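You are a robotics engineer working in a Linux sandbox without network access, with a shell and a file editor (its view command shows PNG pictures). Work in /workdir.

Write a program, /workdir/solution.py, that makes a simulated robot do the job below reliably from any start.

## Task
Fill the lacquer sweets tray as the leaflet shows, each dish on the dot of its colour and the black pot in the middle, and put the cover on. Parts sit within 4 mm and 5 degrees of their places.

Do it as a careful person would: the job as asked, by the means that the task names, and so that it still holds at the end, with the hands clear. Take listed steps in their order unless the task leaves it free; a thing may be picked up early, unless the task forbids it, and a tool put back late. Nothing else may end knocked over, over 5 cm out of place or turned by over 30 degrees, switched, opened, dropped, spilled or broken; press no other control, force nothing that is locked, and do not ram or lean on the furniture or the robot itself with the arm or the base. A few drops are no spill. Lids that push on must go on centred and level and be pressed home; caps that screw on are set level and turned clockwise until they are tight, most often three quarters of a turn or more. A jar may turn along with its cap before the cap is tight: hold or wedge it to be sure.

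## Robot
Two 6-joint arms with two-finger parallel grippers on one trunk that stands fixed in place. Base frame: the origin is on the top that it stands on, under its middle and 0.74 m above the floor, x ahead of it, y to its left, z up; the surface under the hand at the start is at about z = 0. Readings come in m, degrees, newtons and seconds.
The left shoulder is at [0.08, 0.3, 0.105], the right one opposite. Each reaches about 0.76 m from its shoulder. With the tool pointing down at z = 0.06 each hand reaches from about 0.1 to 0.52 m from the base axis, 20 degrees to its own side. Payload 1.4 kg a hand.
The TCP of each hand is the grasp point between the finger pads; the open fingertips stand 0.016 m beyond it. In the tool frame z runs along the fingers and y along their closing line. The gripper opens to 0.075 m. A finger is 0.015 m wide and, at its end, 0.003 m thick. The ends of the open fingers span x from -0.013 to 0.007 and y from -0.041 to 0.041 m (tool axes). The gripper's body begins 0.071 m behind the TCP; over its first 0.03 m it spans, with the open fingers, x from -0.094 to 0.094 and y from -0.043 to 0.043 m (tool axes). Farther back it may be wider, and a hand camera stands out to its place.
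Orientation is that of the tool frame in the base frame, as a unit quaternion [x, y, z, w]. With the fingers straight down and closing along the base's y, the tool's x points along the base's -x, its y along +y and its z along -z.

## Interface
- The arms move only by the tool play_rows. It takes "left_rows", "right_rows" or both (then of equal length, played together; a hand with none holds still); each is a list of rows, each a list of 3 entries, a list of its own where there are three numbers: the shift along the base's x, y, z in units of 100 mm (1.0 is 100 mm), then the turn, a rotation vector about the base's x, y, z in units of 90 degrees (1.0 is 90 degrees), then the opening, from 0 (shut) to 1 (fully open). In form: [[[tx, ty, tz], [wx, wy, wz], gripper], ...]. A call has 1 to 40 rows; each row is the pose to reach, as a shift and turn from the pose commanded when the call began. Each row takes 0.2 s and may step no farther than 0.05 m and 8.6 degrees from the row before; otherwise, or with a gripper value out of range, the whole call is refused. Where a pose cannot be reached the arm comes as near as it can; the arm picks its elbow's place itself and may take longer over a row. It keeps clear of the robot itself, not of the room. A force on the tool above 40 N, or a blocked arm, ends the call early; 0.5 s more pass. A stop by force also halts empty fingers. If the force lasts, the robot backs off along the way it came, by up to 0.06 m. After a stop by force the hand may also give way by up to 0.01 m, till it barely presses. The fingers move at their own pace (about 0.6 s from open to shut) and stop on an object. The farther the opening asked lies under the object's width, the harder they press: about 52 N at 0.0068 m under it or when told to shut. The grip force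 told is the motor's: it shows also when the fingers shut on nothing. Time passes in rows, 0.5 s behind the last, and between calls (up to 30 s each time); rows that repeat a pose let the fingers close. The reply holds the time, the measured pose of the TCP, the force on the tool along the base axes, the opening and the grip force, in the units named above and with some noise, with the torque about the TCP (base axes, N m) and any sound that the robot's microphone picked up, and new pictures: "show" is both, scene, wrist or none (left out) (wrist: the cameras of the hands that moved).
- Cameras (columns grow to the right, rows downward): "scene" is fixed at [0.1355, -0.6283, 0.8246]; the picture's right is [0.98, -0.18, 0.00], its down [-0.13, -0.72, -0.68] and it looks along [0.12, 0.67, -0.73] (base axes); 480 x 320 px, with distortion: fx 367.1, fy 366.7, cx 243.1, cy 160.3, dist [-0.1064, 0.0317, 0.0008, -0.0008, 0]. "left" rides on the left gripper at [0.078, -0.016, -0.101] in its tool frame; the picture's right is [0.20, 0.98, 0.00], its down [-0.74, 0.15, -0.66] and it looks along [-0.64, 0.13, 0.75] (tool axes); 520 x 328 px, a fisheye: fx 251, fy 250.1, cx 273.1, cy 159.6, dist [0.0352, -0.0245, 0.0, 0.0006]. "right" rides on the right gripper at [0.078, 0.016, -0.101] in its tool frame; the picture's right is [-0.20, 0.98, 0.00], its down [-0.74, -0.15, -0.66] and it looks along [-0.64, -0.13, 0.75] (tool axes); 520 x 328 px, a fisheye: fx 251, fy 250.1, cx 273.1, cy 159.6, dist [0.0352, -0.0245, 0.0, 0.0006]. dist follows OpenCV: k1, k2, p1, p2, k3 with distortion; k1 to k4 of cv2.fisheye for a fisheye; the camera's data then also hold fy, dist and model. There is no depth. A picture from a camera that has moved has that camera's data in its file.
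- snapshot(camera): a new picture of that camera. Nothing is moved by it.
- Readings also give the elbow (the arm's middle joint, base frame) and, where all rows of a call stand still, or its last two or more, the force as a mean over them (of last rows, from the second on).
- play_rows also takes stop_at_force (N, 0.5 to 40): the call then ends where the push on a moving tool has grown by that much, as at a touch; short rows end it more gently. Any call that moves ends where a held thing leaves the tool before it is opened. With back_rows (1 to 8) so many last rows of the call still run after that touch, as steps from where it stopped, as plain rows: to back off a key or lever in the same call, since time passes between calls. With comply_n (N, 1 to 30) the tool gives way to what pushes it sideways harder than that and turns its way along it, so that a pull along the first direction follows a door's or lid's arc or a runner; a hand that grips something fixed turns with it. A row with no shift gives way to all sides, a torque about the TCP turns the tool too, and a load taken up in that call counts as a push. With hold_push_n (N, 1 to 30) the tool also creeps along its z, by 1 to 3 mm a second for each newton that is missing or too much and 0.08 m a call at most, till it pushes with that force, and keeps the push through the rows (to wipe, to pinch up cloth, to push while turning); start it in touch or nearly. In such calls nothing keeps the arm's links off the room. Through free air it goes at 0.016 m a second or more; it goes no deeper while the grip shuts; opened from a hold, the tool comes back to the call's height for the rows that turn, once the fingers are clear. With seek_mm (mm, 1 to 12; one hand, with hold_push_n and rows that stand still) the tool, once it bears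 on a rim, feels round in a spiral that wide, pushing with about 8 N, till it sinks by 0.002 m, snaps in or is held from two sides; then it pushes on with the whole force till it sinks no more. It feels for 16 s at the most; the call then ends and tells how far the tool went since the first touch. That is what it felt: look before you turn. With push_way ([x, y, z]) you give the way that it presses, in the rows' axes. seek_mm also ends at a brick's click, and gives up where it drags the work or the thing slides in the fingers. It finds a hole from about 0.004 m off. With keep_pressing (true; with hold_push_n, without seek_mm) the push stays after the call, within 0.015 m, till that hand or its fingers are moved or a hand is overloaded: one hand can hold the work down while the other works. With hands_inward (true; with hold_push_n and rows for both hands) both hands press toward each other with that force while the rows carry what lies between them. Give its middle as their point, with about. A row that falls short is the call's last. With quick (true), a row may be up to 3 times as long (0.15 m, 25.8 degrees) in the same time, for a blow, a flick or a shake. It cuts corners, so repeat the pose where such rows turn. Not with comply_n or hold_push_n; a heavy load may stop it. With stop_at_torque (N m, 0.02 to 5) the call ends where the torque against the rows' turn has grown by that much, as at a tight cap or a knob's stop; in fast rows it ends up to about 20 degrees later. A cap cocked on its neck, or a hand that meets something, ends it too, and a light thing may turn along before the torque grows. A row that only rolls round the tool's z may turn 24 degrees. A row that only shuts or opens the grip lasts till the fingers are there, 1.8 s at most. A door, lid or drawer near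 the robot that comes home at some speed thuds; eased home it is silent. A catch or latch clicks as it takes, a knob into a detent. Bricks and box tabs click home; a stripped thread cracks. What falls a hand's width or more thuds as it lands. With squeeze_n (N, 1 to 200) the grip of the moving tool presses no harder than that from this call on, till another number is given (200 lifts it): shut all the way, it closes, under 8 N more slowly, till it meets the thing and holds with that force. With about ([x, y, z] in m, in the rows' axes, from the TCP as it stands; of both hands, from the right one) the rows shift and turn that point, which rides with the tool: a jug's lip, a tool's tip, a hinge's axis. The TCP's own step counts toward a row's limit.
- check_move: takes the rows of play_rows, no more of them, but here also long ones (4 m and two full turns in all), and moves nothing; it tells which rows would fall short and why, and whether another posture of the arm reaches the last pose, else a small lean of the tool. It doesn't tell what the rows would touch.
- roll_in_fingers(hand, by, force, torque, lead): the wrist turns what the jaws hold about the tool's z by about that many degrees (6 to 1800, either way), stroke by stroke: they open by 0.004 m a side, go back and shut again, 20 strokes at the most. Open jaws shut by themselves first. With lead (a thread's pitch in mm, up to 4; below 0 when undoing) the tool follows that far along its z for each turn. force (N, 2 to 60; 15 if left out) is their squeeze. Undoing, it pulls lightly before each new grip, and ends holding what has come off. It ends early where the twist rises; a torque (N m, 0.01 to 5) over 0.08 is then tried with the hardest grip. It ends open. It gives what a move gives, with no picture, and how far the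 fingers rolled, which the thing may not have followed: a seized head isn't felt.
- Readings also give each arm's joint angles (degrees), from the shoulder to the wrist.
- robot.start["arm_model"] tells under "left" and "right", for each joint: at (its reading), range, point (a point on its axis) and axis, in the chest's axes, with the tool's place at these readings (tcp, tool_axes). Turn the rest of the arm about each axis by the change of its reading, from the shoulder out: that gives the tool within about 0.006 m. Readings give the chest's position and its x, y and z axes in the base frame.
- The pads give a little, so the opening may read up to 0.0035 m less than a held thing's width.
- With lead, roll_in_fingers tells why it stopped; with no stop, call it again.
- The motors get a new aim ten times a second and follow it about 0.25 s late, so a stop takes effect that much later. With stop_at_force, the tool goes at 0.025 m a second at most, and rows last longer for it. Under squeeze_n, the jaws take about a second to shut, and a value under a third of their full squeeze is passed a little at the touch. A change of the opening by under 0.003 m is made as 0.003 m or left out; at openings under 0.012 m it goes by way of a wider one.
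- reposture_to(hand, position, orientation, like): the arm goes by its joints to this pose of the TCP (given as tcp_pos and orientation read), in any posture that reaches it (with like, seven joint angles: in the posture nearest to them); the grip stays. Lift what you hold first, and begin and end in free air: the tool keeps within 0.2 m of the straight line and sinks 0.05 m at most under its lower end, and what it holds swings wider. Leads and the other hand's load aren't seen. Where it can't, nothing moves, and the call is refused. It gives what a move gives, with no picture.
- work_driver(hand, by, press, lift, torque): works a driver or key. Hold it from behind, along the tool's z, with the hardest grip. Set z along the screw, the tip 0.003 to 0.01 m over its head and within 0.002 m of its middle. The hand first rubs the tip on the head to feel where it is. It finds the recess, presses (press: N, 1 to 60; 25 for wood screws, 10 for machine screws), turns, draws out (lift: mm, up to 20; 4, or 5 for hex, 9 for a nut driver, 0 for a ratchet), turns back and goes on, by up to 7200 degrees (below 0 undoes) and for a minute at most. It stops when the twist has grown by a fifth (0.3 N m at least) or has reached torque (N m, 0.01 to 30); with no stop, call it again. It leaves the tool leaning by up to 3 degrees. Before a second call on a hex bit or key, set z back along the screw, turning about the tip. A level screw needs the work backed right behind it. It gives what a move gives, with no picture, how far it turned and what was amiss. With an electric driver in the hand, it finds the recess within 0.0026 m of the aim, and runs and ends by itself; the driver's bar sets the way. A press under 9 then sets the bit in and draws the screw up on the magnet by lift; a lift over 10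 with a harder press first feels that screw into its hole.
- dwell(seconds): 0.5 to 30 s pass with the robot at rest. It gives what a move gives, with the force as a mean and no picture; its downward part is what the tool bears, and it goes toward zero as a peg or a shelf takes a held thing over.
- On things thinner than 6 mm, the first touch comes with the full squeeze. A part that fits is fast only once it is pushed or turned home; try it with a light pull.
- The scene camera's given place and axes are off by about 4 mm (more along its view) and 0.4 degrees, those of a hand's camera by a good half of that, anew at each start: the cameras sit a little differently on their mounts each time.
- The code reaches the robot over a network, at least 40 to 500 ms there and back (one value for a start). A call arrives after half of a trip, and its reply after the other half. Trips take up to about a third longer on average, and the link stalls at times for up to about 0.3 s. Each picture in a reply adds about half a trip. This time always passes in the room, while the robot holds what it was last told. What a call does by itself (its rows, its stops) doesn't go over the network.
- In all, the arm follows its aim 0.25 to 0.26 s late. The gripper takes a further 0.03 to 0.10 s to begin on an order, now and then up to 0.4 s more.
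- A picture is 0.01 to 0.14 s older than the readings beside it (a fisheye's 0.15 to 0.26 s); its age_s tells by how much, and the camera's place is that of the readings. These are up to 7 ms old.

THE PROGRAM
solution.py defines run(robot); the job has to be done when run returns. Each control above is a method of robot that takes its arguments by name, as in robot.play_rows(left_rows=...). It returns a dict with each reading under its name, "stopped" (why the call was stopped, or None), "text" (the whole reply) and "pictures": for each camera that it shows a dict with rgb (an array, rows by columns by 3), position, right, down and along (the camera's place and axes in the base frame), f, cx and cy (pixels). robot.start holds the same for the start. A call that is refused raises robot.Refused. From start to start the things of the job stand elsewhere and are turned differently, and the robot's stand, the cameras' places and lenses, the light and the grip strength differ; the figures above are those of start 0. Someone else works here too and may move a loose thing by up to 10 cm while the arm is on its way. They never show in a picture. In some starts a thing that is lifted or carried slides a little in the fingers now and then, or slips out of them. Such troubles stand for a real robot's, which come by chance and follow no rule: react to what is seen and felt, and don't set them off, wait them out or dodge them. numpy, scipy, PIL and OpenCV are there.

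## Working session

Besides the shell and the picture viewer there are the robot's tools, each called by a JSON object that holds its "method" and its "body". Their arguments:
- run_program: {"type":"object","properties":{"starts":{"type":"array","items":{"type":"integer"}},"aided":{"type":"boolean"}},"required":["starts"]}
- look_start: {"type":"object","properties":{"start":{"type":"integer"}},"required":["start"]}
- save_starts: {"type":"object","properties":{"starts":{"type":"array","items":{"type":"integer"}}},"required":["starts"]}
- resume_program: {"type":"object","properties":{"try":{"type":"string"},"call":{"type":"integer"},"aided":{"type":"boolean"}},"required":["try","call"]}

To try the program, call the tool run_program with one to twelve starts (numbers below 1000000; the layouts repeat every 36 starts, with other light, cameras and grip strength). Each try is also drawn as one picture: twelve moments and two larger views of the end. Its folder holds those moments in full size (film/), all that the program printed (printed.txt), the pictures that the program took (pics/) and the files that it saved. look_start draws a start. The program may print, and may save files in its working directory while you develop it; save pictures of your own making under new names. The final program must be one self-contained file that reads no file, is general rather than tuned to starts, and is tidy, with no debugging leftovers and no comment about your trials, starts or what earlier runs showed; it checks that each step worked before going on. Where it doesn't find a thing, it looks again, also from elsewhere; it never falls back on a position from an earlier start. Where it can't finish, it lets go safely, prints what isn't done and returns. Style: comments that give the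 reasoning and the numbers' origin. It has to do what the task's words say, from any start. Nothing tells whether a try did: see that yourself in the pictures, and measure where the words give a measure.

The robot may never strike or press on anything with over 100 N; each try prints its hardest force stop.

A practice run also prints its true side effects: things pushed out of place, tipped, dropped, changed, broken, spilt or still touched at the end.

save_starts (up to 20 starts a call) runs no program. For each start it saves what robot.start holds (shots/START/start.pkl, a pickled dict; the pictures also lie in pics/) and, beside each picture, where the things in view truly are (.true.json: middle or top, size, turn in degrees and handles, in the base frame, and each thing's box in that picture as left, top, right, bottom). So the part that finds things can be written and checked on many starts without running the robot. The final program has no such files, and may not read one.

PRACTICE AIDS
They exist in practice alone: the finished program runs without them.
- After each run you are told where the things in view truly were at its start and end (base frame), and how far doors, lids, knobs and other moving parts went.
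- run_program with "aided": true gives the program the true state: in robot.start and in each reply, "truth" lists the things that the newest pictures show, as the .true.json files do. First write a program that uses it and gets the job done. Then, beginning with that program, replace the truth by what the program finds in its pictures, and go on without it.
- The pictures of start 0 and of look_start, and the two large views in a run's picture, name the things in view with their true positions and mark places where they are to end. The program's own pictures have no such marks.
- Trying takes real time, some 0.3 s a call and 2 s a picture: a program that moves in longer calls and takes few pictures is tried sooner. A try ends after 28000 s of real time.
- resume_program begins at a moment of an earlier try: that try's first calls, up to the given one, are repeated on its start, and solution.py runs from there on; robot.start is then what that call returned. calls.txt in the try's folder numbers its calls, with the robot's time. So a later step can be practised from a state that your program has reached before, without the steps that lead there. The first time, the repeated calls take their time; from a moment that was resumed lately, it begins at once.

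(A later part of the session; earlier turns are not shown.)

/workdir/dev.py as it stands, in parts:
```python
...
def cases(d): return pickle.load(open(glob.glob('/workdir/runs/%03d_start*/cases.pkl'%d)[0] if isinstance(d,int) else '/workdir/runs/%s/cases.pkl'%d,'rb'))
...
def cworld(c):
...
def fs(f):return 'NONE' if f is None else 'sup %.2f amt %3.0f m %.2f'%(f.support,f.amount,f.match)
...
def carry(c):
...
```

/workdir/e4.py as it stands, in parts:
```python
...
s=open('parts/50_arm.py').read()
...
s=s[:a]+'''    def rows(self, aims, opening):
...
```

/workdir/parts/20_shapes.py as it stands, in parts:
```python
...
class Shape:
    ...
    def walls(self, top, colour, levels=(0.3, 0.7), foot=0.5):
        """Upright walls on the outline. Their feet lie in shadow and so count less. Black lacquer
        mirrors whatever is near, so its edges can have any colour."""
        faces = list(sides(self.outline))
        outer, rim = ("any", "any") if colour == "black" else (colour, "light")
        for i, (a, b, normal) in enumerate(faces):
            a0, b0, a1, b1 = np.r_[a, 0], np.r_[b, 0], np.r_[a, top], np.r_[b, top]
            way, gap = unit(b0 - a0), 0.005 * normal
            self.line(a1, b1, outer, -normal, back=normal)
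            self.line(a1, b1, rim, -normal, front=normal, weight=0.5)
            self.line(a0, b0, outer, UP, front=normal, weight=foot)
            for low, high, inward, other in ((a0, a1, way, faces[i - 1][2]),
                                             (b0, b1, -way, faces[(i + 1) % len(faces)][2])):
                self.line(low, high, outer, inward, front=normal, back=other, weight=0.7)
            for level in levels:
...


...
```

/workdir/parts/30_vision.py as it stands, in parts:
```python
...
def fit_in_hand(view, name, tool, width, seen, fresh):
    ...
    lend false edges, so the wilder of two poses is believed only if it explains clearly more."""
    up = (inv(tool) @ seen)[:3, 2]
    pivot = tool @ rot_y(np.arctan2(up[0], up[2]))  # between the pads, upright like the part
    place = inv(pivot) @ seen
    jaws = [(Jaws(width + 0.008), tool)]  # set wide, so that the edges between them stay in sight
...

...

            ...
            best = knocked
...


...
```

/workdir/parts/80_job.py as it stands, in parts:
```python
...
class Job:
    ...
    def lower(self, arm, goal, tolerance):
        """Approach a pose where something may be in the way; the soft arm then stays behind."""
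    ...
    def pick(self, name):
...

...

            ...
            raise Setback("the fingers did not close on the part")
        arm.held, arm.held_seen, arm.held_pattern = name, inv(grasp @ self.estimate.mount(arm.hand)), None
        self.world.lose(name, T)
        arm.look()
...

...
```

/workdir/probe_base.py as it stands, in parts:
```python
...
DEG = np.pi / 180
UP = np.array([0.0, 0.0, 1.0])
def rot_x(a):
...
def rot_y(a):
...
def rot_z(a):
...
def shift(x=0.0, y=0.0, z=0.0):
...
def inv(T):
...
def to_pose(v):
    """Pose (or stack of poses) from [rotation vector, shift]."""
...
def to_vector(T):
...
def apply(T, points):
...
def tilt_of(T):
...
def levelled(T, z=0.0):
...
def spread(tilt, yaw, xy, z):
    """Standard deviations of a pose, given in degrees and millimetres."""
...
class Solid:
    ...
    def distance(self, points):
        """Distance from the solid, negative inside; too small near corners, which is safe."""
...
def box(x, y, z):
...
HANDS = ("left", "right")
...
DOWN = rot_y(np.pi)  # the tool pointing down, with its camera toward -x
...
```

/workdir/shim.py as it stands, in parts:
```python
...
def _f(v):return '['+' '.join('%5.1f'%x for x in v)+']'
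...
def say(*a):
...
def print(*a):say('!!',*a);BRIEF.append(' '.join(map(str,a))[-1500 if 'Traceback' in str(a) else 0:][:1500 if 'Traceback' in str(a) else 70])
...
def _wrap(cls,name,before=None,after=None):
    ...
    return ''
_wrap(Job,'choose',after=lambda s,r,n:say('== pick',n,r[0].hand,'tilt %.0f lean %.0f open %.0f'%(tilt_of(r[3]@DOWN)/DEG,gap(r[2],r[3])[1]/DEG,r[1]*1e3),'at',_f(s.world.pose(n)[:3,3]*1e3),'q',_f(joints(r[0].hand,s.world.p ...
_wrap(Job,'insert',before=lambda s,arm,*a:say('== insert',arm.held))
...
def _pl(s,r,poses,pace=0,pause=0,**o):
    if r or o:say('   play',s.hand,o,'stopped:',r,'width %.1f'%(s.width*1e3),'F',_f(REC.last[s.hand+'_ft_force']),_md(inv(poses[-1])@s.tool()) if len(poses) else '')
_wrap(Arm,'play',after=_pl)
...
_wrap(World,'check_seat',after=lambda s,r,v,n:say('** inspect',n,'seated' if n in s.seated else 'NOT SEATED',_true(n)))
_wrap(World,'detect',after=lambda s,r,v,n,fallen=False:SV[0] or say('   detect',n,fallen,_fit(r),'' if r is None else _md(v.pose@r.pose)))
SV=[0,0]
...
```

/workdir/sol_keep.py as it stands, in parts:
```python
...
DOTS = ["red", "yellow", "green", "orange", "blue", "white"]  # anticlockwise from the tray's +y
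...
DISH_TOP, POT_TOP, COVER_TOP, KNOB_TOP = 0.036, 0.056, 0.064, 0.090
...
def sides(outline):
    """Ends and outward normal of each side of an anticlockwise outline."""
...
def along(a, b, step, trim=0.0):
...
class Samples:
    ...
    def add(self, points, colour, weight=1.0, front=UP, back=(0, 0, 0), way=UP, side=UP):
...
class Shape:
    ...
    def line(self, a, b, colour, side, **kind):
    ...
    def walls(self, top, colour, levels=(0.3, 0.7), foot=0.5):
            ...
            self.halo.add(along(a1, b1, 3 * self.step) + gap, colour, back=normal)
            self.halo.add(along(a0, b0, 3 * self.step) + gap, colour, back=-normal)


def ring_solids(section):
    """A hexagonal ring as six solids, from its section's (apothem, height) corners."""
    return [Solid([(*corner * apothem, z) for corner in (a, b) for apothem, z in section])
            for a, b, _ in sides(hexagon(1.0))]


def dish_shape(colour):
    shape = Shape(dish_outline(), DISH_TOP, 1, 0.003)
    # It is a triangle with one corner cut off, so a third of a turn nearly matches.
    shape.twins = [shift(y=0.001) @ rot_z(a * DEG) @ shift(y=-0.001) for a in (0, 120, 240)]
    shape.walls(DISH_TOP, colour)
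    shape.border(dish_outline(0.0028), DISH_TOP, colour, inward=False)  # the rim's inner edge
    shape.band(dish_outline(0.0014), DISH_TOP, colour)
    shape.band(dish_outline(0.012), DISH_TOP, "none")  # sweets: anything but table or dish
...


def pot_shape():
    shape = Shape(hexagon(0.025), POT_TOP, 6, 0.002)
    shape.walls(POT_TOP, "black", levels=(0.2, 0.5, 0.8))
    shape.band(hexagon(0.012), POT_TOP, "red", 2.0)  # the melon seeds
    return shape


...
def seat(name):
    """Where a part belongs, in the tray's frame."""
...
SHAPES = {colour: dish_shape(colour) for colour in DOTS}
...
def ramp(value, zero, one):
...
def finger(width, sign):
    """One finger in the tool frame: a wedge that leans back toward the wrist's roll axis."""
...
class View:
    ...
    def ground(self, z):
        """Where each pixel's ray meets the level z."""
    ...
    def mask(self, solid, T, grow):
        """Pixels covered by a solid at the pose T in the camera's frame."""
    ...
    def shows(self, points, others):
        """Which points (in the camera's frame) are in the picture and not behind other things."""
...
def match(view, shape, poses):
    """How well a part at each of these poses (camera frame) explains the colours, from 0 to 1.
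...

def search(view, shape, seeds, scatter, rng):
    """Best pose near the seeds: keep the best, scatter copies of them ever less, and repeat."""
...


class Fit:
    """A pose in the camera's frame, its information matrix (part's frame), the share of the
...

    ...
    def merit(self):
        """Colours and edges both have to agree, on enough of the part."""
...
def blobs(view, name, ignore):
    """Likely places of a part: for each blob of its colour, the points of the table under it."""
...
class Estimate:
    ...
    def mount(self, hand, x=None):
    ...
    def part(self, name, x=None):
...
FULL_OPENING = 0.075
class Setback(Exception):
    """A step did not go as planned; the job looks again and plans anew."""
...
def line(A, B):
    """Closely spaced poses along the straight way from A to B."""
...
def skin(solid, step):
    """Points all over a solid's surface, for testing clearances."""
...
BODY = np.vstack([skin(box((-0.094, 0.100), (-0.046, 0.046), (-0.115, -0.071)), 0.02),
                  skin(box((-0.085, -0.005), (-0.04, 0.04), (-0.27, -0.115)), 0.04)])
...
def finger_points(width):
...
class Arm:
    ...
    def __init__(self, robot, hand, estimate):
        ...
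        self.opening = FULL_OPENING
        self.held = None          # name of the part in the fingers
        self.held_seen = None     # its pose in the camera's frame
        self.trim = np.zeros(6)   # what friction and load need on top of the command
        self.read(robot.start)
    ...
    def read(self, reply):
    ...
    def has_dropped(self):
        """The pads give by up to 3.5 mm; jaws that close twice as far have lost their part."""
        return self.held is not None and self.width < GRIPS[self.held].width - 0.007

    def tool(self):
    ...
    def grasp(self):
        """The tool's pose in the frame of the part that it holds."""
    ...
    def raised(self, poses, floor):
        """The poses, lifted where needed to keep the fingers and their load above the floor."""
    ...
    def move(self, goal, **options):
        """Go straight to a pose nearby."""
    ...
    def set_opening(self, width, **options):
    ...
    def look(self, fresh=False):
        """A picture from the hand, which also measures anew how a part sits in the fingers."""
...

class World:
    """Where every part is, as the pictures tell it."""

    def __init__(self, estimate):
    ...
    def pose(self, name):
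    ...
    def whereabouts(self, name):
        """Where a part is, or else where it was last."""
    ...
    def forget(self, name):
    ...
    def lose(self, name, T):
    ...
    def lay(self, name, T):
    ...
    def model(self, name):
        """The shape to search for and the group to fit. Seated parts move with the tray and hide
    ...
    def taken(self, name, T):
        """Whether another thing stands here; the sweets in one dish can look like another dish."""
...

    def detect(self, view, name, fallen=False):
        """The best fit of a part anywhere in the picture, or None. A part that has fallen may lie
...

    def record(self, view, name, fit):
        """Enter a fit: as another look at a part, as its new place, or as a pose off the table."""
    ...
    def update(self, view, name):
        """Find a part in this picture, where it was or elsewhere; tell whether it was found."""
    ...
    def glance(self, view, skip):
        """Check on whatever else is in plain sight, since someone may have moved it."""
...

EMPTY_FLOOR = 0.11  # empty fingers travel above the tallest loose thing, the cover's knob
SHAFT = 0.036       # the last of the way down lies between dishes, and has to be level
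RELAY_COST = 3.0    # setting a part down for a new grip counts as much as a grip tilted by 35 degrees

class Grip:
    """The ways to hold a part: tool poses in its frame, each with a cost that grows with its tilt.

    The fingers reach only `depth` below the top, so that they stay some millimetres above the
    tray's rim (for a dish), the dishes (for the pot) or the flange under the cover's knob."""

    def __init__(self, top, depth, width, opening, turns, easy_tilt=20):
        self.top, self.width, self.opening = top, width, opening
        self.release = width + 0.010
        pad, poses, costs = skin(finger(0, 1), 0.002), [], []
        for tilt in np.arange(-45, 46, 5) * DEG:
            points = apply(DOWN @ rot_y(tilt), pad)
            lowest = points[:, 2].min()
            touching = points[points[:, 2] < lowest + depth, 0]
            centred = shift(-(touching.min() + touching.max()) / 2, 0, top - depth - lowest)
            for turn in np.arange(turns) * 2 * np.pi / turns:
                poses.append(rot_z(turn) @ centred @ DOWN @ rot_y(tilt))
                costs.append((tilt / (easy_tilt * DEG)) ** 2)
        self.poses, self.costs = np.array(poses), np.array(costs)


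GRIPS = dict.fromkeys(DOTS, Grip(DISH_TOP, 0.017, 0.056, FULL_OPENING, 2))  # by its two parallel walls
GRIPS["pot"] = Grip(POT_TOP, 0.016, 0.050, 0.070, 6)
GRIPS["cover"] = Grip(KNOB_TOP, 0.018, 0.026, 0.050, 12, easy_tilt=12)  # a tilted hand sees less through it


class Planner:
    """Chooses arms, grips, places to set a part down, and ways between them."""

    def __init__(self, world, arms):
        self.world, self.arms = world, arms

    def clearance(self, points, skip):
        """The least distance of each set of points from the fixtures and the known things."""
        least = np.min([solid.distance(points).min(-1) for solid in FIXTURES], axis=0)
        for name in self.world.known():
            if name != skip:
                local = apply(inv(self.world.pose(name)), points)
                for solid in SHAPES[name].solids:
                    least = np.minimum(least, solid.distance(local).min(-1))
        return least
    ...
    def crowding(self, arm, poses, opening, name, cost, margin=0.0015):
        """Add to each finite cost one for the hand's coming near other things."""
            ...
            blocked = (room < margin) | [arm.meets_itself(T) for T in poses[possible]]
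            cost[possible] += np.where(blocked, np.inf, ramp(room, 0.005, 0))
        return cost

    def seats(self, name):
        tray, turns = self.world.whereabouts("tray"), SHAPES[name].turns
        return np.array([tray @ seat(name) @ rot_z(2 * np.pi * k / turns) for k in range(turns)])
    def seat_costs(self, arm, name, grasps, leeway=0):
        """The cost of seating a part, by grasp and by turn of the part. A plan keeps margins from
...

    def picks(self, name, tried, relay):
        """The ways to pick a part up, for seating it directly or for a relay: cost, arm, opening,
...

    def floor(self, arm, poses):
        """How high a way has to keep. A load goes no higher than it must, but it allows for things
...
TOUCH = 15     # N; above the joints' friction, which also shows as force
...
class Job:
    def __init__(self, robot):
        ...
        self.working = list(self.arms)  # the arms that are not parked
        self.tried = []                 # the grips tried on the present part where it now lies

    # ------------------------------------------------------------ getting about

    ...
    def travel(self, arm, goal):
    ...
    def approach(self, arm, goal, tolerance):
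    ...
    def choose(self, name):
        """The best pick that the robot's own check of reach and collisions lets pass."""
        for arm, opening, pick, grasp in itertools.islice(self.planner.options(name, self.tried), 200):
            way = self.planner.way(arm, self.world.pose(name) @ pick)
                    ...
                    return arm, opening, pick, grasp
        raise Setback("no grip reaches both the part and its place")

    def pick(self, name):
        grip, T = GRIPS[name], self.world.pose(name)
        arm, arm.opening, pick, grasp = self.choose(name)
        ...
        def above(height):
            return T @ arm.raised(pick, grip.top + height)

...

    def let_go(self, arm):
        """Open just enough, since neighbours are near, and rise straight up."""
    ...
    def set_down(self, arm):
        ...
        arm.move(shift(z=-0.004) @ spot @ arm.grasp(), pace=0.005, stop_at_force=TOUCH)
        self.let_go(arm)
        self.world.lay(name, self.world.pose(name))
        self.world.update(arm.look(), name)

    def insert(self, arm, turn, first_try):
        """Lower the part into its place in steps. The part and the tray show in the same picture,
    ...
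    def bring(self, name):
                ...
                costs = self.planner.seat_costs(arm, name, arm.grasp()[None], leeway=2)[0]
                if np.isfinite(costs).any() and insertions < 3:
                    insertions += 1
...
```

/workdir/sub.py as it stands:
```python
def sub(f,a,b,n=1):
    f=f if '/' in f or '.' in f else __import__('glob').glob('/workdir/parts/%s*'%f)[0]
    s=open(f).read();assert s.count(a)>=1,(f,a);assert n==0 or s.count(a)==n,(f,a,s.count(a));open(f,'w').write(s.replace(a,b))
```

View /workdir/v/m.png

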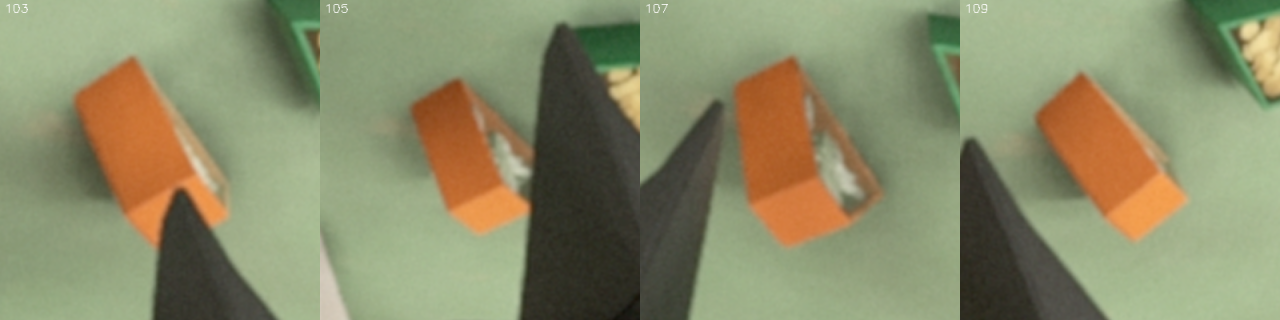

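```bash
cd /workdir; rm -rf parts_v3; cp -r parts parts_v3; cat > e8.py <<'E'
from sub import sub
def between(f,a,b,new):
    import glob
    f=glob.glob('/workdir/parts/%s*'%f)[0];s=open(f).read();i=s.index(a);j=s.index(b,i) if b else len(s);open(f,'w').write(s[:i]+new+s[j:])
# shapes
sub('20','''            self.line(a1, b1, rim, -normal, front=normal, weight=0.5)
            self.line(a0, b0, outer, UP, front=normal, weight=foot)
''','''            self.line(a1, b1, rim, -normal, front=normal, back=-UP, weight=0.5)
            self.line(a0, b0, outer, UP, front=normal, back=-UP, weight=foot)
''')
sub('20','''            self.halo.add(along(a0, b0, 3 * self.step) + gap, colour, back=-normal)
''','''            self.halo.add(along(a0, b0, 3 * self.step) + gap, colour, back=-normal)

    def underside(self, colour):
        """What shows only of a part that has fallen over."""
        edge = "any" if colour == "black" else colour
        for a, b, normal in sides(self.outline):
            for z, inward, beyond, front, back in ((self.height, -UP, UP, normal, UP),
                                                   (0, -normal, normal, -UP, normal)):
                ends = np.r_[a, z], np.r_[b, z]
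                self.line(*ends, edge, inward, front=front, back=back)
                self.halo.add(along(*ends, 3 * self.step) + 0.005 * beyond, colour, front=front, back=back)
            for share in (0.3, 0.6, 0.9):
                self.patches.add(share * along(np.r_[a, 0], np.r_[b, 0], 3 * self.step), colour, front=-UP)
''')
sub('20','    shape.walls(DISH_TOP, colour)\n','    shape.walls(DISH_TOP, colour)\n    shape.underside(colour)\n')
sub('20','levels=(0.2, 0.5, 0.8))\n','levels=(0.2, 0.5, 0.8))\n    shape.underside("black")\n')
# vision
sub('30','''    up = (inv(tool) @ seen)[:3, 2]
    pivot = tool @ rot_y(np.arctan2(up[0], up[2]))  # between the pads, upright like the part
''','''    up = (view.pose @ tool)[2, :3]
    pivot = tool @ rot_y(np.arctan2(up[0], up[2]))  # between the pads, with its z upward
''')
# arm
sub('50','''        self.held = None          # name of the part in the fingers
''','''        self.held = None          # name of the part in the fingers
        self.grip = None          # the kind of grip that it is held by
''')
sub('50','GRIPS[self.held].width','self.grip.width')
# plan
between('70','class Grip:','class Planner','''class Grip:
    """The ways to hold a part: tool poses in its frame, each with a cost that grows with its tilt.

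    The fingers reach only `depth` below the top, so that they stay some millimetres above the
    tray's rim (for a dish), the dishes (for the pot) or the flange under the cover's knob.
    They come down the z axis of `frame`, and the part is set on the table in the pose `stance`."""

    def __init__(self, top, depth, width, opening, turns, easy_tilt=20, frame=np.eye(4), stance=np.eye(4)):
        self.top, self.width, self.opening, self.frame, self.stance = top, width, opening, frame, stance
        self.release = width + 0.010
        pad, poses, costs = skin(finger(0, 1), 0.002), [], []
        for tilt in np.arange(-45, 46, 5) * DEG:
            points = apply(DOWN @ rot_y(tilt), pad)
            lowest = points[:, 2].min()
            touching = points[points[:, 2] < lowest + depth, 0]
            centred = shift(-(touching.min() + touching.max()) / 2, 0, top - depth - lowest)
            for turn in np.arange(turns) * 2 * np.pi / turns:
                poses.append(frame @ rot_z(turn) @ centred @ DOWN @ rot_y(tilt))
                costs.append((tilt / (easy_tilt * DEG)) ** 2)
        self.poses, self.costs = np.array(poses), np.array(costs)

    def clear_of(self, arm, T, tool, height):
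        """A tool pose, drawn back till the fingers are this high over the top of the part at T."""
        base = T @ self.frame
        return base @ arm.raised(inv(base) @ tool, self.top + height)


def righting_grips(shape):
    """Grips for a part that lies on a wall or on its lid. It is put down on an edge, leaning 15
    degrees past its balance, and so sinks from its wall onto its bottom, or from its lid onto a wall."""
    moments = cv2.moments(shape.outline.astype(np.float32) * 1000)
    centre = np.r_[np.array([moments["m10"], moments["m01"]]) / moments["m00"] / 1000, shape.height / 2]
    corners, walls = shape.solids[0].corners - centre, [normal for _, _, normal in sides(shape.outline)]
    for wall, under, onto, tilt in [(wall, wall, -UP, 90) for wall in walls] + [(walls[0], UP, walls[0], 180)]:
        axes = np.c_[np.cross(onto, under), -onto, -under]
        low, high = (corners @ axes).min(0), (corners @ axes).max(0)
        frame = shift(*centre + axes @ [0, (low[1] + high[1]) / 2, low[2]])
        frame[:3, :3] = axes
        lean = np.arctan2(-low[1], -low[2]) + 15 * DEG
        stance = to_pose(np.r_[np.cross(UP, wall) * (tilt * DEG - lean), 0, 0, 0])
        stance[:3, 3] = -stance[:3, :3] @ centre - (corners @ stance[2, :3]).min() * UP
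        _, width, top = high - low
        yield Grip(top, 0.3 * top, width, FULL_OPENING, 2, frame=frame, stance=stance)


GRIPS = dict.fromkeys(DOTS, Grip(DISH_TOP, 0.017, 0.056, FULL_OPENING, 2))  # by its two parallel walls
GRIPS["pot"] = Grip(POT_TOP, 0.016, 0.050, 0.070, 6)
GRIPS["cover"] = Grip(KNOB_TOP, 0.018, 0.026, 0.050, 12, easy_tilt=12)  # a tilted hand sees less through it
RIGHTING = dict.fromkeys(DOTS, list(righting_grips(SHAPES["red"])))
RIGHTING.update(pot=list(righting_grips(SHAPES["pot"])), cover=[])

# Where a true grip is not to be had, the hand may lean sideways (degrees) or stand beside the part
# (metres across the jaws), since closing jaws put that right; or it may grip off the part's middle.
DEVIATIONS = np.array([(lean, 0, 0) for lean in (0, -5, 5, -10, 10, -15, 15)]
                      + [(0, x, y) for x in (0, -0.007, 0.007) for y in (0, -0.006, 0.006) if x or y])


''')
sub('70','''            cost[possible] += np.where(blocked, np.inf, ramp(room, 0.005, 0))
''','''            cost[possible] += np.where(blocked, np.inf, ramp(room, 0.005, 0))
            jaws = apply(poses[possible], finger_points(FULL_OPENING))
            for base in BASES:
                cost[possible] += 30 * ramp(base.distance(jaws).min(-1), 0.018, -0.012)
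''')
sub('70','''
EMPTY_FLOOR''','''# The robot refuses to bring the fingers within about a centimetre of these, as check_move shows.
BASES = [box((x - 0.03, x + 0.03), (y - 0.10, y + 0.10), (0, 0.08)) for x, y, _ in map(foot, HANDS)]

EMPTY_FLOOR''')
between('70','    def picks(self','    def floor(self','''    def grip_for(self, name):
        """The kind of grip that comes at a part from above, however it lies."""
        T = self.world.pose(name)
        return max([GRIPS[name], *RIGHTING[name]], key=lambda grip: (T @ grip.frame)[2, 2] + 0.1 * (grip is GRIPS[name]))

    def picks(self, name, tried, relay):
        """The ways to pick a part up, for seating it directly or for a relay: cost, arm, opening,
        the tool's pose (part's frame) and the grasp that results."""
        grip, found = self.grip_for(name), []
        lean, off_middle, aside = DEVIATIONS.T
        grasps = grip.poses[:, None] @ np.array([shift(x) for x in off_middle])
        picks = grasps @ np.array([shift(y=y) @ rot_x(angle * DEG) for angle, y in zip(lean, aside)])
        poses = self.world.pose(name) @ picks
        awkward = (lean / 4) ** 2 + 4 * (aside != 0) + np.where(off_middle, np.inf if name == "cover" else 3, 0)
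        spots, onward = self.spots(name) if relay else (None, None)
        for arm in self.arms:
            cost = grip.costs[:, None] + awkward + self.strain(arm, poses)
            for i in np.flatnonzero(np.isfinite(cost).any(1)):
                if relay:
                    strain = self.strain(arm, spots @ grip.stance @ grip.poses[i], 4 * DEG)
                    cost[i] += RELAY_COST + (strain + onward).min(initial=np.inf)
                else:
                    cost[i] += self.seat_costs(arm, name, grip.poses[i:i + 1]).min()
            for hand, failed in tried:  # try another way than one that has just failed
                alike = np.linalg.norm(to_vector(inv(failed) @ grip.poses)[:, :3], axis=1) < 8 * DEG
                cost[alike] += 2 * (hand == arm.hand)
            # A narrower opening fits between things, but leaves less room for error.
            for opening, risk in ((grip.opening, 0), (grip.release, np.where(aside, np.inf, 1 + (lean / 2) ** 2))):
                total = self.crowding(arm, poses, opening, name, cost + risk)
                found += [(total[i, k], arm, opening, picks[i, k], grasps[i, k])
                          for i, k in np.argwhere(np.isfinite(total))]
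        return found

    def options(self, name, tried):
        """The picks, best first. Relays take long to work out and are often not needed."""
        direct = self.picks(name, tried, False) if self.grip_for(name) is GRIPS[name] else []
        direct.sort(key=lambda option: option[0])
        while direct and direct[0][0] < RELAY_COST:
            yield direct.pop(0)[1:]
        for option in sorted(direct + self.picks(name, tried, True), key=lambda option: option[0]):
            yield option[1:]

    def spot_for(self, arm):
        """Where to set down a part that cannot be seated as it is held."""
        spots, cost = self.spots(arm.held)
        poses = spots @ arm.grip.stance @ arm.grasp()
        cost = cost + self.strain(arm, poses) + 3 * np.linalg.norm(spots[:, :3, 3] - arm.tool()[:3, 3], axis=1)
        best = np.argsort(cost)[:400]
        cost = self.crowding(arm, poses[best], arm.grip.opening, arm.held, cost[best])
        if not np.isfinite(cost).any():
            raise Setback("no free place to set the part down")
        return spots[best[cost.argmin()]]

''')
# world
between('60','    def detect(self','    def record(self','''    def detect(self, view, name, rests=None):
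        """The best fit of a part anywhere in the picture, or None. `rests` are the poses in which a
        fallen part can come to rest; it may also lie on the tray or lean on something."""
        shape, fallen = self.model(name)[0], rests is not None
        ignore = np.zeros(view.open.shape, bool)
        if name not in ("tray", "cover"):
            for other in ["cover", "leaflet"] + ([] if fallen else ["tray"]):
                if self.pose(other) is not None:
                    ignore |= view.mask(SHAPES[other].solids[0], inv(view.pose) @ self.pose(other), 0)
        fits, back = [], inv(view.pose)
        for points in blobs(view, name, ignore):
            seeds = np.zeros((500 * len(rests or [0]), 6))
            seeds[:, 2] = self.rng.uniform(-np.pi, np.pi, len(seeds))
            # The blob may be the whole part or only its rim, so try its middle as well as its points.
            seeds[:, 3:5] = points[self.rng.integers(len(points), size=len(seeds))]
            seeds[::2, 3:5] = points.mean(0) + self.rng.normal(size=(len(seeds) // 2, 2)) * 0.3 * shape.radius
            seeds[:, 5] = np.maximum(self.rng.uniform(-0.02, 0.045, len(seeds)), 0) * fallen
            seeds = back @ to_pose(seeds) @ np.repeat(rests or [np.eye(4)], 500, axis=0)
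            scatter = spread(10, 12, 10, 8) if fallen else spread(0.7, 12, 200 * shape.radius, 3)
            T, score = search(view, shape, seeds, scatter, self.rng)
            if score > 0.25 and (fallen or not self.taken(name, view.pose @ T)):
                prior = T if fallen else back @ levelled(view.pose @ T)
                sigma = spread(15, 10, 20, 20) if fallen else spread(2, 10, 30, 10)
                fits.append(self.fit(view, name, T, prior, sigma, twins=True))
        return max((fit for fit in fits if fit.merit() > 0.25), key=Fit.merit, default=None)

    def find(self, view, name):
        """Detect a part. If it has fallen it may have turned over, which is believed only if that
        explains clearly more, and only if its lid or its bottom is in sight to tell which is which."""
        best = self.detect(view, name)
        if name not in self.fallen:
            return best
        best = max(filter(None, [best, self.detect(view, name, [np.eye(4)])]), key=Fit.merit, default=None)
        rests = [inv(grip.frame) for grip in RIGHTING[name]]
        fit = self.detect(view, name, rests) if rests else None
        if fit is None or best is not None and best.merit() > 0.85 * fit.merit():
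            return best
        eye = inv(fit.pose)[:3, 3] - UP * SHAPES[name].height / 2
        return fit if abs(eye[2]) - SHAPES[name].height / 2 > 0.2 * np.linalg.norm(eye) else None

''')
# job
sub('80','''            return
        self.tried = []
''','''            return
''')
sub('80','''options(name, self.tried), 200):''','''options(name, self.tried), 60):''')
sub('80','''        raise Setback("no grip reaches''','''        self.world.lose(name, self.world.pose(name))  # a closer look may tell otherwise
        raise Setback("no grip reaches''')
sub('80','grip, T = GRIPS[name], self.world.pose(name)','grip, T = self.planner.grip_for(name), self.world.pose(name)')
sub('80','return T @ arm.raised(pick, grip.top + height)','return grip.clear_of(arm, T, T @ pick, height)')
sub('80','''        arm.held, arm.held_seen, arm.held_pattern = name, inv(grasp @ self.estimate.mount(arm.hand)), None
''','''        arm.held, arm.grip = name, grip
        arm.held_seen, arm.held_pattern = inv(grasp @ self.estimate.mount(arm.hand)), None
''')
between('80','    def let_go(self','    def insert(self','''    def let_go(self, arm, place):
        """Open just enough, since neighbours are near, and draw the fingers back along the walls."""
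        arm.set_opening(arm.grip.release)
        self.world.askew[arm.held], arm.held = arm.tool() @ inv(arm.grasp()), None
        self.approach(arm, arm.grip.clear_of(arm, place, arm.tool(), 0.035), 0.01)

    def set_down(self, arm):
        """Put the part on a free place on the table, to be taken anew."""
        name, spot = arm.held, self.planner.spot_for(arm)
        place = spot @ arm.grip.stance
        self.travel(arm, shift(z=0.05) @ place @ arm.grasp())
        self.world.glance(arm.look(), [])
        if self.planner.clearance(apply(spot, SHAPES[name].solids[0].corners), name) < 0.005:
            raise Setback("something has been put where the part was to go")
        self.lower(arm, shift(z=0.012) @ place @ arm.grasp(), 0.002)
        arm.move(shift(z=-0.004) @ place @ arm.grasp(), pace=0.005, stop_at_force=TOUCH)
        self.let_go(arm, place)
        self.world.lay(name, spot)
        if not self.world.update(arm.look(), name):
            self.world.lose(name, spot)

''')
sub('80','        self.let_go(arm)\n','        self.let_go(arm, tray @ seat(name))\n')
sub('80','if np.isfinite(costs).any() and insertions < 3:','if arm.grip is GRIPS[name] and np.isfinite(costs).any() and insertions < 3:')
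sub('shim.py',"lambda s,r,v,n,fallen=False:SV[0] or say('   detect',n,fallen,","lambda s,r,v,n,fallen=None:SV[0] or say('   detect',n,len(fallen or []),")
sub('shim.py',"'at',_f(s.world.pose(n)[:3,3]*1e3),","'dev',_f((inv(r[3])@r[2])[1:2,3]*1e3),'at',_f(s.world.pose(n)[:3,3]*1e3),'ptilt %.0f'%(tilt_of(s.world.pose(n))/DEG),")
sub('shim.py',"tilt_of(r[3]@DOWN)/DEG","tilt_of(inv(s.planner.grip_for(n).frame)@r[3]@DOWN)/DEG")
sub('shim.py',"'stopped:',r,","'stopped:',r and r[:36],")
E
python3 e8.py; cat > t47.py <<'E'
exec(open('dev.py').read())
for g in RIGHTING['red']+RIGHTING['pot'][-2:]:print('top %.0f w %.0f'%(g.top*1e3,g.width*1e3),'stance tilt %.0f'%(tilt_of(g.stance)/DEG),'tool lean %.0f'%(tilt_of(g.stance@g.frame)/DEG),g.stance[:3,3]*1e3,'finger z',apply(g.stance@g.poses[18],finger_points(g.release))[:,2].min().round(4),'body',apply(g.stance@g.poses[18],BODY)[:,2].min().round(3))
C=cases('017_start14');ims=[]
for i in (103,105,107,109):
    c=C[i];v=carry(c);w=cworld(c);w.forget('orange');w.fallen.add('orange');t0=time.time()
    for rests in (None,[np.eye(4)],[inv(g.frame) for g in RIGHTING['red']]):
        f=w.detect(v,'orange',rests);print(i,fs(f),f and ((v.pose@f.pose@shift(z=.018))[:3,3]*1e3,(v.pose@f.pose)[:3,2],(v.pose@f.pose)[:3,1]))
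    print(fs(w.find(v,'orange')),time.time()-t0)
E
python3 t47.py
```

```text
top 57 w 36 stance tilt 37 tool lean 53 [  0.00 -15.00  17.31] finger z 0.0193 body 0.055
top 81 w 36 stance tilt 43 tool lean 47 [ 11.27   1.39  18.10] finger z 0.035 body 0.078
top 57 w 36 stance tilt 47 tool lean 43 [  0.00   9.63  20.79] finger z 0.0257 body 0.073
top 81 w 36 stance tilt 43 tool lean 47 [-11.27   1.39  18.10] finger z 0.035 body 0.078
top 36 w 57 stance tilt 113 tool lean 67 [  0.00 -14.65  40.14] finger z 0.0027 body 0.027
top 50 w 56 stance tilt 27 tool lean 63 [-10.92   6.30  11.26] finger z 0.0093 body 0.039
top 56 w 50 stance tilt 123 tool lean 57 [-20.28 -11.71  51.61] finger z 0.0159 body 0.052
103 NONE None
103 NONE None
103 sup 0.72 amt  37 m 0.84 (array([ 479.77,  364.96,   24.05]), array([-0.55,  0.81, -0.20]), array([-0.84, -0.54,  0.11]))
NONE 6.102651357650757
105 NONE None
105 NONE None
105 sup 0.95 amt  53 m 0.47 (array([ 675.15, -213.51,   33.98]), array([ 0.87,  0.46,  0.16]), array([-0.36,  0.83, -0.43]))
NONE 7.60303521156311
107 NONE None
107 NONE None
107 sup 0.70 amt  46 m 0.51 (array([ 475.14,  369.79,   33.66]), array([ 0.68, -0.73,  0.13]), array([-0.71, -0.59,  0.38]))
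sup 0.87 amt  80 m 0.40 2.9689791202545166
109 NONE None
109 NONE None
109 sup 0.85 amt  50 m 0.72 (array([ 476.61,  363.60,    9.98]), array([-0.72,  0.69, -0.07]), array([ 0.64,  0.70,  0.32]))
NONE 4.493944883346558
```

```bash
cd /workdir; cat >> sub.py <<'E'
def between(f,a,b,new):
    import glob
    f=f if '.' in f else glob.glob('/workdir/parts/%s*'%f)[0];s=open(f).read();i=s.index(a);j=s.index(b,i) if b else len(s);open(f,'w').write(s[:i]+new+s[j:])
E
cat > e9.py <<'E'
from sub import *
between('30','def search(view','class Fit','''def search(view, shape, seeds, scatter, rng, rest=np.eye(4)):
    """Best pose near the seeds: keep the best, scatter copies of them ever less, and repeat.
    A part that is not upright is scattered in a frame in which it has the pose `rest`."""
    poses = np.array(seeds)
    twins = shape.twins if rest[2, 2] > 0 else [np.eye(4), rot_z(np.pi)]
    for narrowing in (1, 0.7, 0.5, 0.3, 0.2, 0.1):
        copies = poses[rng.integers(len(poses), size=max(500, 2 * len(poses)))]
        copies[::3] = copies[::3] @ rng.choice(twins, len(copies[::3]))
        copies = copies @ to_pose(rng.normal(size=(len(copies), 6)) * scatter * narrowing)
        poses = np.concatenate([poses, copies])
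        scores = match(view, shape, poses @ rest)
        poses = poses[np.argsort(-scores)[:25]]
    return poses[0] @ rest, scores.max()


''')
sub('30','shape.twins if rest[2, 2] > 0 else','shape.twins if rest[2, 2] > 0.5 else')
between('60','    def detect(self','    def record(self','''    def candidates(self, view, name, fallen):
        """Blobs that may be a part. One that has fallen is near where it fell, even if moved since."""
        ignore = np.zeros(view.open.shape, bool)
        if name not in ("tray", "cover"):
            for other in ["cover", "leaflet"] + ([] if fallen else ["tray"]):
                if self.pose(other) is not None:
                    ignore |= view.mask(SHAPES[other].solids[0], inv(view.pose) @ self.pose(other), 0)
        if fallen:
            ignore |= np.linalg.norm(view.ground(0.02) - self.whereabouts(name)[:2, 3], axis=-1) > 0.28
        return blobs(view, name, ignore)

    def seeds(self, view, points, radius, height):
        """Level poses over a blob. It may be a whole part or only its rim, so try its middle as well."""
        seeds = np.zeros((500, 6))
        seeds[:, 2] = self.rng.uniform(-np.pi, np.pi, len(seeds))
        seeds[:, 3:5] = points[self.rng.integers(len(points), size=len(seeds))]
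        seeds[::2, 3:5] = points.mean(0) + self.rng.normal(size=(len(seeds) // 2, 2)) * 0.3 * radius
        seeds[:, 5] = np.maximum(self.rng.uniform(-height / 2, height, len(seeds)), 0)
        return inv(view.pose) @ to_pose(seeds)

    def standing(self, view, name):
        """Fits of a part that stands on the table, anywhere in the picture."""
        shape = self.model(name)[0]
        for points in self.candidates(view, name, False):
            seeds = self.seeds(view, points, shape.radius, 0)
            T, score = search(view, shape, seeds, spread(0.7, 12, 200 * shape.radius, 3), self.rng)
            if score > 0.25 and not self.taken(name, view.pose @ T):
                prior = inv(view.pose) @ levelled(view.pose @ T)
                yield self.fit(view, name, T, prior, spread(2, 10, 30, 10), twins=True)

    def leaning(self, view, name):
        """Fits of a part that has fallen onto the tray or against something."""
        shape = SHAPES[name]
        for points in self.candidates(view, name, True):
            T, score = search(view, shape, self.seeds(view, points, shape.radius, 0.045), spread(10, 12, 10, 8), self.rng)
            if score > 0.25:
                yield self.fit(view, name, T, T, spread(15, 10, 20, 20), twins=True)

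    def toppled(self, view, name):
        """Fits of a part that lies on a wall or on its lid."""
        shape = SHAPES[name]
        for points, grip in itertools.product(self.candidates(view, name, True), RIGHTING[name][-5 if name in DOTS else -2:]):
            seeds = self.seeds(view, points, shape.radius, 0.045)
            T, score = search(view, shape, seeds, spread(3, 12, 10, 5), self.rng, inv(grip.frame))
            if score > 0.35:
                yield self.fit(view, name, T, T, spread(8, 8, 15, 15))

    def find(self, view, name):
        """The best fit of a part anywhere in the picture, or None. That it has toppled is believed
        only if this explains clearly more, and if its lid or its bottom shows to tell which is which."""
        fallen = name in self.fallen
        best = best_fit([*self.standing(view, name), *(self.leaning(view, name) if fallen else [])])
        fit = best_fit(self.toppled(view, name)) if fallen and (best is None or best.merit() < 0.6) else None
        if fit is None or best is not None and best.merit() > 0.85 * fit.merit():
            return best
        eye = inv(fit.pose)[:3, 3]
        return fit if max(eye[2] - SHAPES[name].height, -eye[2]) > 0.2 * np.linalg.norm(eye) else None

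''')
sub('60','''

class World:''','''

def best_fit(fits):
    return max((fit for fit in fits if fit.merit() > 0.25), key=Fit.merit, default=None)


class World:''')
sub('shim.py',"_wrap(World,'detect',after=lambda s,r,v,n,fallen=None:SV[0] or say('   detect',n,len(fallen or []),","_wrap(World,'find',after=lambda s,r,v,n:SV[0] or say('   find',n,n in s.fallen,")
E
python3 e9.py; cat > t47.py <<'E'
exec(open('dev.py').read())
C=cases('017_start14');ims=[]
for i in (103,105,107,109):
    c=C[i];v=carry(c);w=cworld(c);w.lose('orange',shift(.42,.3));w.fallen.add('orange');t0=time.time()
    for f in w.toppled(v,'orange'):print(i,fs(f),'%.2f'%f.merit(),(v.pose@f.pose@shift(z=.018))[:3,3]*1e3,(v.pose@f.pose)[:3,2],(v.pose@f.pose)[:3,1])
    print(fs(w.find(v,'orange')),time.time()-t0)
E
python3 t47.py
```

```text
103 sup 0.53 amt  25 m 0.51 0.17 [ 519.46   50.93   23.99] [ 0.87  0.43  0.23] [ 0.28 -0.05 -0.96]
103 sup 0.72 amt  30 m 0.22 0.12 [ 465.80  117.00   46.14] [ 0.94  0.30  0.15] [ 0.19 -0.83  0.52]
103 sup 0.82 amt  41 m 0.45 0.37 [ 482.69  101.73   21.81] [ 0.86  0.51 -0.00] [-0.04  0.07  1.00]
103 sup 0.60 amt  31 m 0.36 0.16 [ 489.89   84.96   38.02] [ 0.92  0.36  0.19] [-0.40  0.81  0.43]
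103 sup 0.80 amt  43 m 0.32 0.26 [ 522.83   29.42    8.40] [-0.51 -0.11 -0.85] [ 0.64  0.61 -0.46]
103 sup 0.81 amt  30 m 0.90 0.55 [ 479.10  371.22   27.64] [-0.66  0.71 -0.24] [ 0.16 -0.18 -0.97]
103 sup 0.68 amt  29 m 0.84 0.41 [ 474.93  361.18   21.36] [-0.57  0.78 -0.25] [ 0.57  0.60  0.56]
103 sup 0.71 amt  34 m 0.83 0.50 [ 472.08  354.85    4.03] [ 0.59 -0.80  0.11] [-0.09  0.07  0.99]
103 sup 0.73 amt  31 m 0.61 0.35 [ 467.92  358.04    6.81] [ 0.73 -0.68  0.04] [ 0.54  0.62  0.57]
103 sup 0.38 amt  33 m 0.66 0.21 [474.33 366.16 -11.46] [ 0.10 -0.06 -0.99] [ 0.57 -0.81  0.11]
103 sup 0.19 amt  11 m 0.16 0.01 [ 437.50   31.32   78.63] [ 0.85  0.53  0.07] [ 0.37 -0.68  0.63]
103 sup 0.73 amt  27 m 0.14 0.07 [ 431.11   18.96   72.88] [ 0.97  0.26 -0.03] [-0.00  0.14  0.99]
103 sup 0.60 amt  37 m 0.31 0.17 [522.92  38.77  -0.17] [-0.98  0.06 -0.21] [ 0.18 -0.31 -0.94]
103 sup 0.51 amt  44 m 0.50 0.25 [ 509.91   50.40   22.15] [-0.77  0.63 -0.11] [ 0.62  0.77  0.14]
103 sup 0.28 amt  33 m 0.41 0.10 [ 479.45  103.69   39.90] [-0.97 -0.03  0.26] [ 0.25  0.10  0.96]
103 sup 0.50 amt  37 m 0.42 0.19 [ 493.95   72.66   28.63] [-0.74  0.67  0.12] [-0.40 -0.57  0.72]
103 sup 0.75 amt  50 m 0.32 0.24 [ 513.84   40.08   16.24] [-0.49 -0.19 -0.85] [ 0.67  0.54 -0.51]
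NONE 7.03548789024353
105 sup 0.27 amt   8 m 0.58 0.03 [ 284.65  379.08   19.62] [ 0.92 -0.39  0.01] [ 0.02  0.03 -1.00]
105 sup 0.42 amt  10 m 0.69 0.07 [ 268.30  366.27   16.20] [-0.96 -0.25 -0.15] [-0.30  0.83  0.48]
105 sup 0.22 amt  13 m 0.43 0.03 [ 268.88  372.63   24.93] [ 0.87  0.49  0.03] [-0.12  0.16  0.98]
105 sup 0.70 amt  15 m 0.76 0.19 [ 276.86  366.14   12.03] [ 0.94 -0.35 -0.05] [ 0.31  0.75  0.58]
105 sup 0.70 amt  42 m 0.60 0.42 [ 275.48  366.88   16.36] [-0.03  0.08 -1.00] [-0.94 -0.35  0.00]
105 sup 0.98 amt  59 m 0.52 0.51 [ 482.53  371.18   24.77] [ 0.74 -0.67  0.01] [-0.03 -0.05 -1.00]
105 sup 0.53 amt  28 m 0.59 0.22 [ 454.65  352.49   29.41] [-0.58  0.80 -0.13] [ 0.71  0.58  0.39]
105 sup 0.70 amt  41 m 0.88 0.62 [ 480.33  355.22    8.30] [ 0.44 -0.87  0.21] [-0.21  0.13  0.97]
105 sup 0.85 amt  28 m 0.84 0.49 [ 436.93  348.67   47.15] [ 0.57 -0.81  0.15] [ 0.65  0.55  0.53]
105 sup 0.56 amt  36 m 0.70 0.35 [ 444.39  366.02   51.49] [-0.13  0.13 -0.98] [ 0.42 -0.89 -0.18]
105 sup 0.59 amt  35 m 0.25 0.13 [ 367.51   21.30   40.98] [-0.65 -0.76  0.02] [-0.15  0.11 -0.98]
105 sup 0.40 amt  64 m 0.32 0.12 [ 351.97   56.56   46.13] [-0.89  0.44 -0.08] [ 0.33  0.77  0.54]
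105 sup 0.83 amt  47 m 0.29 0.24 [ 358.30   32.30   27.22] [-0.79 -0.58 -0.19] [-0.23  0.01  0.97]
105 sup 0.22 amt  29 m 0.34 0.05 [ 363.00   40.15   41.31] [-0.53  0.85  0.04] [-0.77 -0.50  0.40]
105 sup 0.61 amt  31 m 0.17 0.08 [ 414.58   89.62   10.09] [-0.10  0.27 -0.96] [ 0.05  0.96  0.26]
105 sup 0.30 amt  31 m 0.41 0.10 [ 400.91   31.69   68.03] [-0.55  0.82 -0.13] [-0.14 -0.25 -0.96]
105 sup 0.34 amt  26 m 0.37 0.08 [ 401.64   34.76   47.69] [-0.54  0.84  0.01] [ 0.81  0.52  0.27]
105 sup 0.29 amt  32 m 0.27 0.06 [ 410.61   26.69   40.42] [ 0.15  0.99 -0.01] [ 0.07 -0.01  1.00]
105 sup 0.34 amt  34 m 0.37 0.11 [ 368.07   25.25   33.81] [-0.32  0.93  0.15] [-0.89 -0.35  0.27]
105 sup 0.53 amt  27 m 0.22 0.08 [ 389.43   28.01   47.62] [ 0.13  0.05 -0.99] [ 0.68  0.72  0.13]
105 sup 0.39 amt  22 m 0.25 0.05 [ 342.52   61.84   68.19] [-0.77 -0.61  0.17] [-0.12 -0.12 -0.99]
105 sup 0.37 amt  61 m 0.34 0.12 [ 344.55   80.88   69.47] [-0.89  0.45  0.02] [ 0.40  0.76  0.51]
105 sup 0.78 amt  53 m 0.26 0.20 [ 356.15   43.31   35.74] [-0.78 -0.56 -0.29] [-0.29 -0.10  0.95]
105 sup 0.60 amt  22 m 0.34 0.12 [ 342.98   58.53   56.11] [-0.72 -0.67  0.18] [ 0.60 -0.48  0.64]
105 sup 0.52 amt  44 m 0.23 0.12 [ 389.61   46.06   55.28] [-0.12 -0.15 -0.98] [-0.09 -0.98  0.16]
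NONE 8.992091178894043
107 sup 0.87 amt  80 m 0.40 0.35 [ 478.34  371.46   27.90] [ 0.77 -0.63  0.02] [ 0.02 -0.00 -1.00]
107 sup 0.66 amt  48 m 0.50 0.33 [ 472.97  370.03   35.94] [ 0.69 -0.71  0.12] [-0.70 -0.61  0.38]
107 sup 0.49 amt  27 m 0.88 0.30 [ 475.36  354.46    5.00] [ 0.42 -0.89  0.15] [-0.14  0.11  0.98]
107 sup 0.59 amt  21 m 0.96 0.30 [ 483.21  362.27   19.95] [ 0.49 -0.84  0.22] [ 0.68  0.53  0.52]
107 sup 0.44 amt  29 m 0.46 0.15 [ 494.38  374.17    7.18] [ 0.19 -0.22 -0.96] [-0.76  0.58 -0.29]
107 sup 0.61 amt  26 m 0.41 0.16 [ 494.56   94.96   26.02] [ 0.84  0.50  0.20] [ 0.19  0.07 -0.98]
107 sup 0.82 amt  28 m 0.40 0.23 [ 487.66  101.71   17.86] [ 0.92  0.36  0.16] [ 0.21 -0.79  0.58]
107 sup 0.55 amt  38 m 0.23 0.12 [ 468.91  123.47   44.97] [ 0.87  0.42  0.27] [-0.22 -0.16  0.96]
107 sup 0.62 amt  22 m 0.23 0.08 [ 460.24  124.06   76.91] [ 0.87  0.47  0.18] [-0.48  0.65  0.59]
NONE 3.6231133937835693
109 sup 0.64 amt  49 m 0.54 0.35 [ 479.29  371.31   27.40] [-0.77  0.64 -0.00] [ 0.01  0.01 -1.00]
109 sup 0.67 amt  30 m 0.97 0.48 [ 464.44  352.78   21.08] [-0.67  0.74 -0.10] [ 0.69  0.67  0.30]
109 sup 0.81 amt  49 m 0.93 0.75 [ 459.88  348.50   22.08] [ 0.65 -0.75  0.11] [-0.20 -0.02  0.98]
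109 sup 0.82 amt  49 m 0.94 0.78 [ 460.16  350.70   26.15] [ 0.69 -0.72  0.09] [ 0.66  0.67  0.34]
109 sup 0.59 amt  47 m 0.64 0.38 [ 463.33  372.49   33.63] [-0.16  0.12 -0.98] [ 0.65 -0.74 -0.20]
109 sup 0.16 amt  20 m 0.29 0.02 [ 356.61   36.88   57.08] [-0.19  0.98 -0.01] [ 0.05 -0.00 -1.00]
109 sup 0.28 amt  38 m 0.39 0.10 [ 365.50   44.18   63.03] [-0.34  0.92  0.20] [ 0.77  0.15  0.62]
109 sup 0.32 amt  23 m 0.26 0.05 [ 356.25   57.80   61.59] [ 0.79  0.62 -0.01] [-0.03  0.06  1.00]
109 sup 0.27 amt  40 m 0.42 0.11 [ 367.36   34.39   65.64] [-0.12  0.99  0.02] [-0.94 -0.12  0.32]
109 sup 0.35 amt  33 m 0.38 0.11 [409.49 -34.67  29.10] [-0.51  0.86  0.04] [ 0.13  0.11 -0.99]
109 sup 0.30 amt  30 m 0.42 0.09 [ 388.51    5.00   55.07] [-0.38  0.92  0.05] [ 0.73  0.27  0.63]
109 sup 0.44 amt  39 m 0.21 0.09 [ 361.60   24.34   44.48] [-0.75 -0.58  0.33] [ 0.34  0.09  0.94]
109 sup 0.31 amt  39 m 0.45 0.14 [ 383.87   26.28   68.08] [-0.46  0.89  0.08] [-0.81 -0.45  0.38]
109 sup 0.50 amt  48 m 0.25 0.12 [ 382.50   30.99   66.35] [-0.07  0.22 -0.97] [ 0.87  0.49  0.05]
109 sup 0.28 amt  42 m 0.32 0.09 [ 370.41   55.44   80.67] [ 0.05  0.99 -0.12] [ 0.22 -0.13 -0.97]
109 sup 0.29 amt  40 m 0.44 0.13 [ 349.83   60.50   79.32] [-0.11  0.98  0.13] [ 0.85  0.03  0.53]
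109 sup 0.38 amt  23 m 0.10 0.02 [ 354.95   24.86   28.37] [ 0.81  0.54 -0.23] [ 0.14  0.22  0.97]
109 sup 0.28 amt  33 m 0.45 0.10 [ 368.60   36.25   51.15] [-0.33  0.89  0.31] [-0.82 -0.44  0.38]
109 sup 0.41 amt  35 m 0.24 0.08 [ 378.62   41.73   66.22] [ 0.04  0.19 -0.98] [-0.82 -0.55 -0.14]
NONE 7.302521467208862
```

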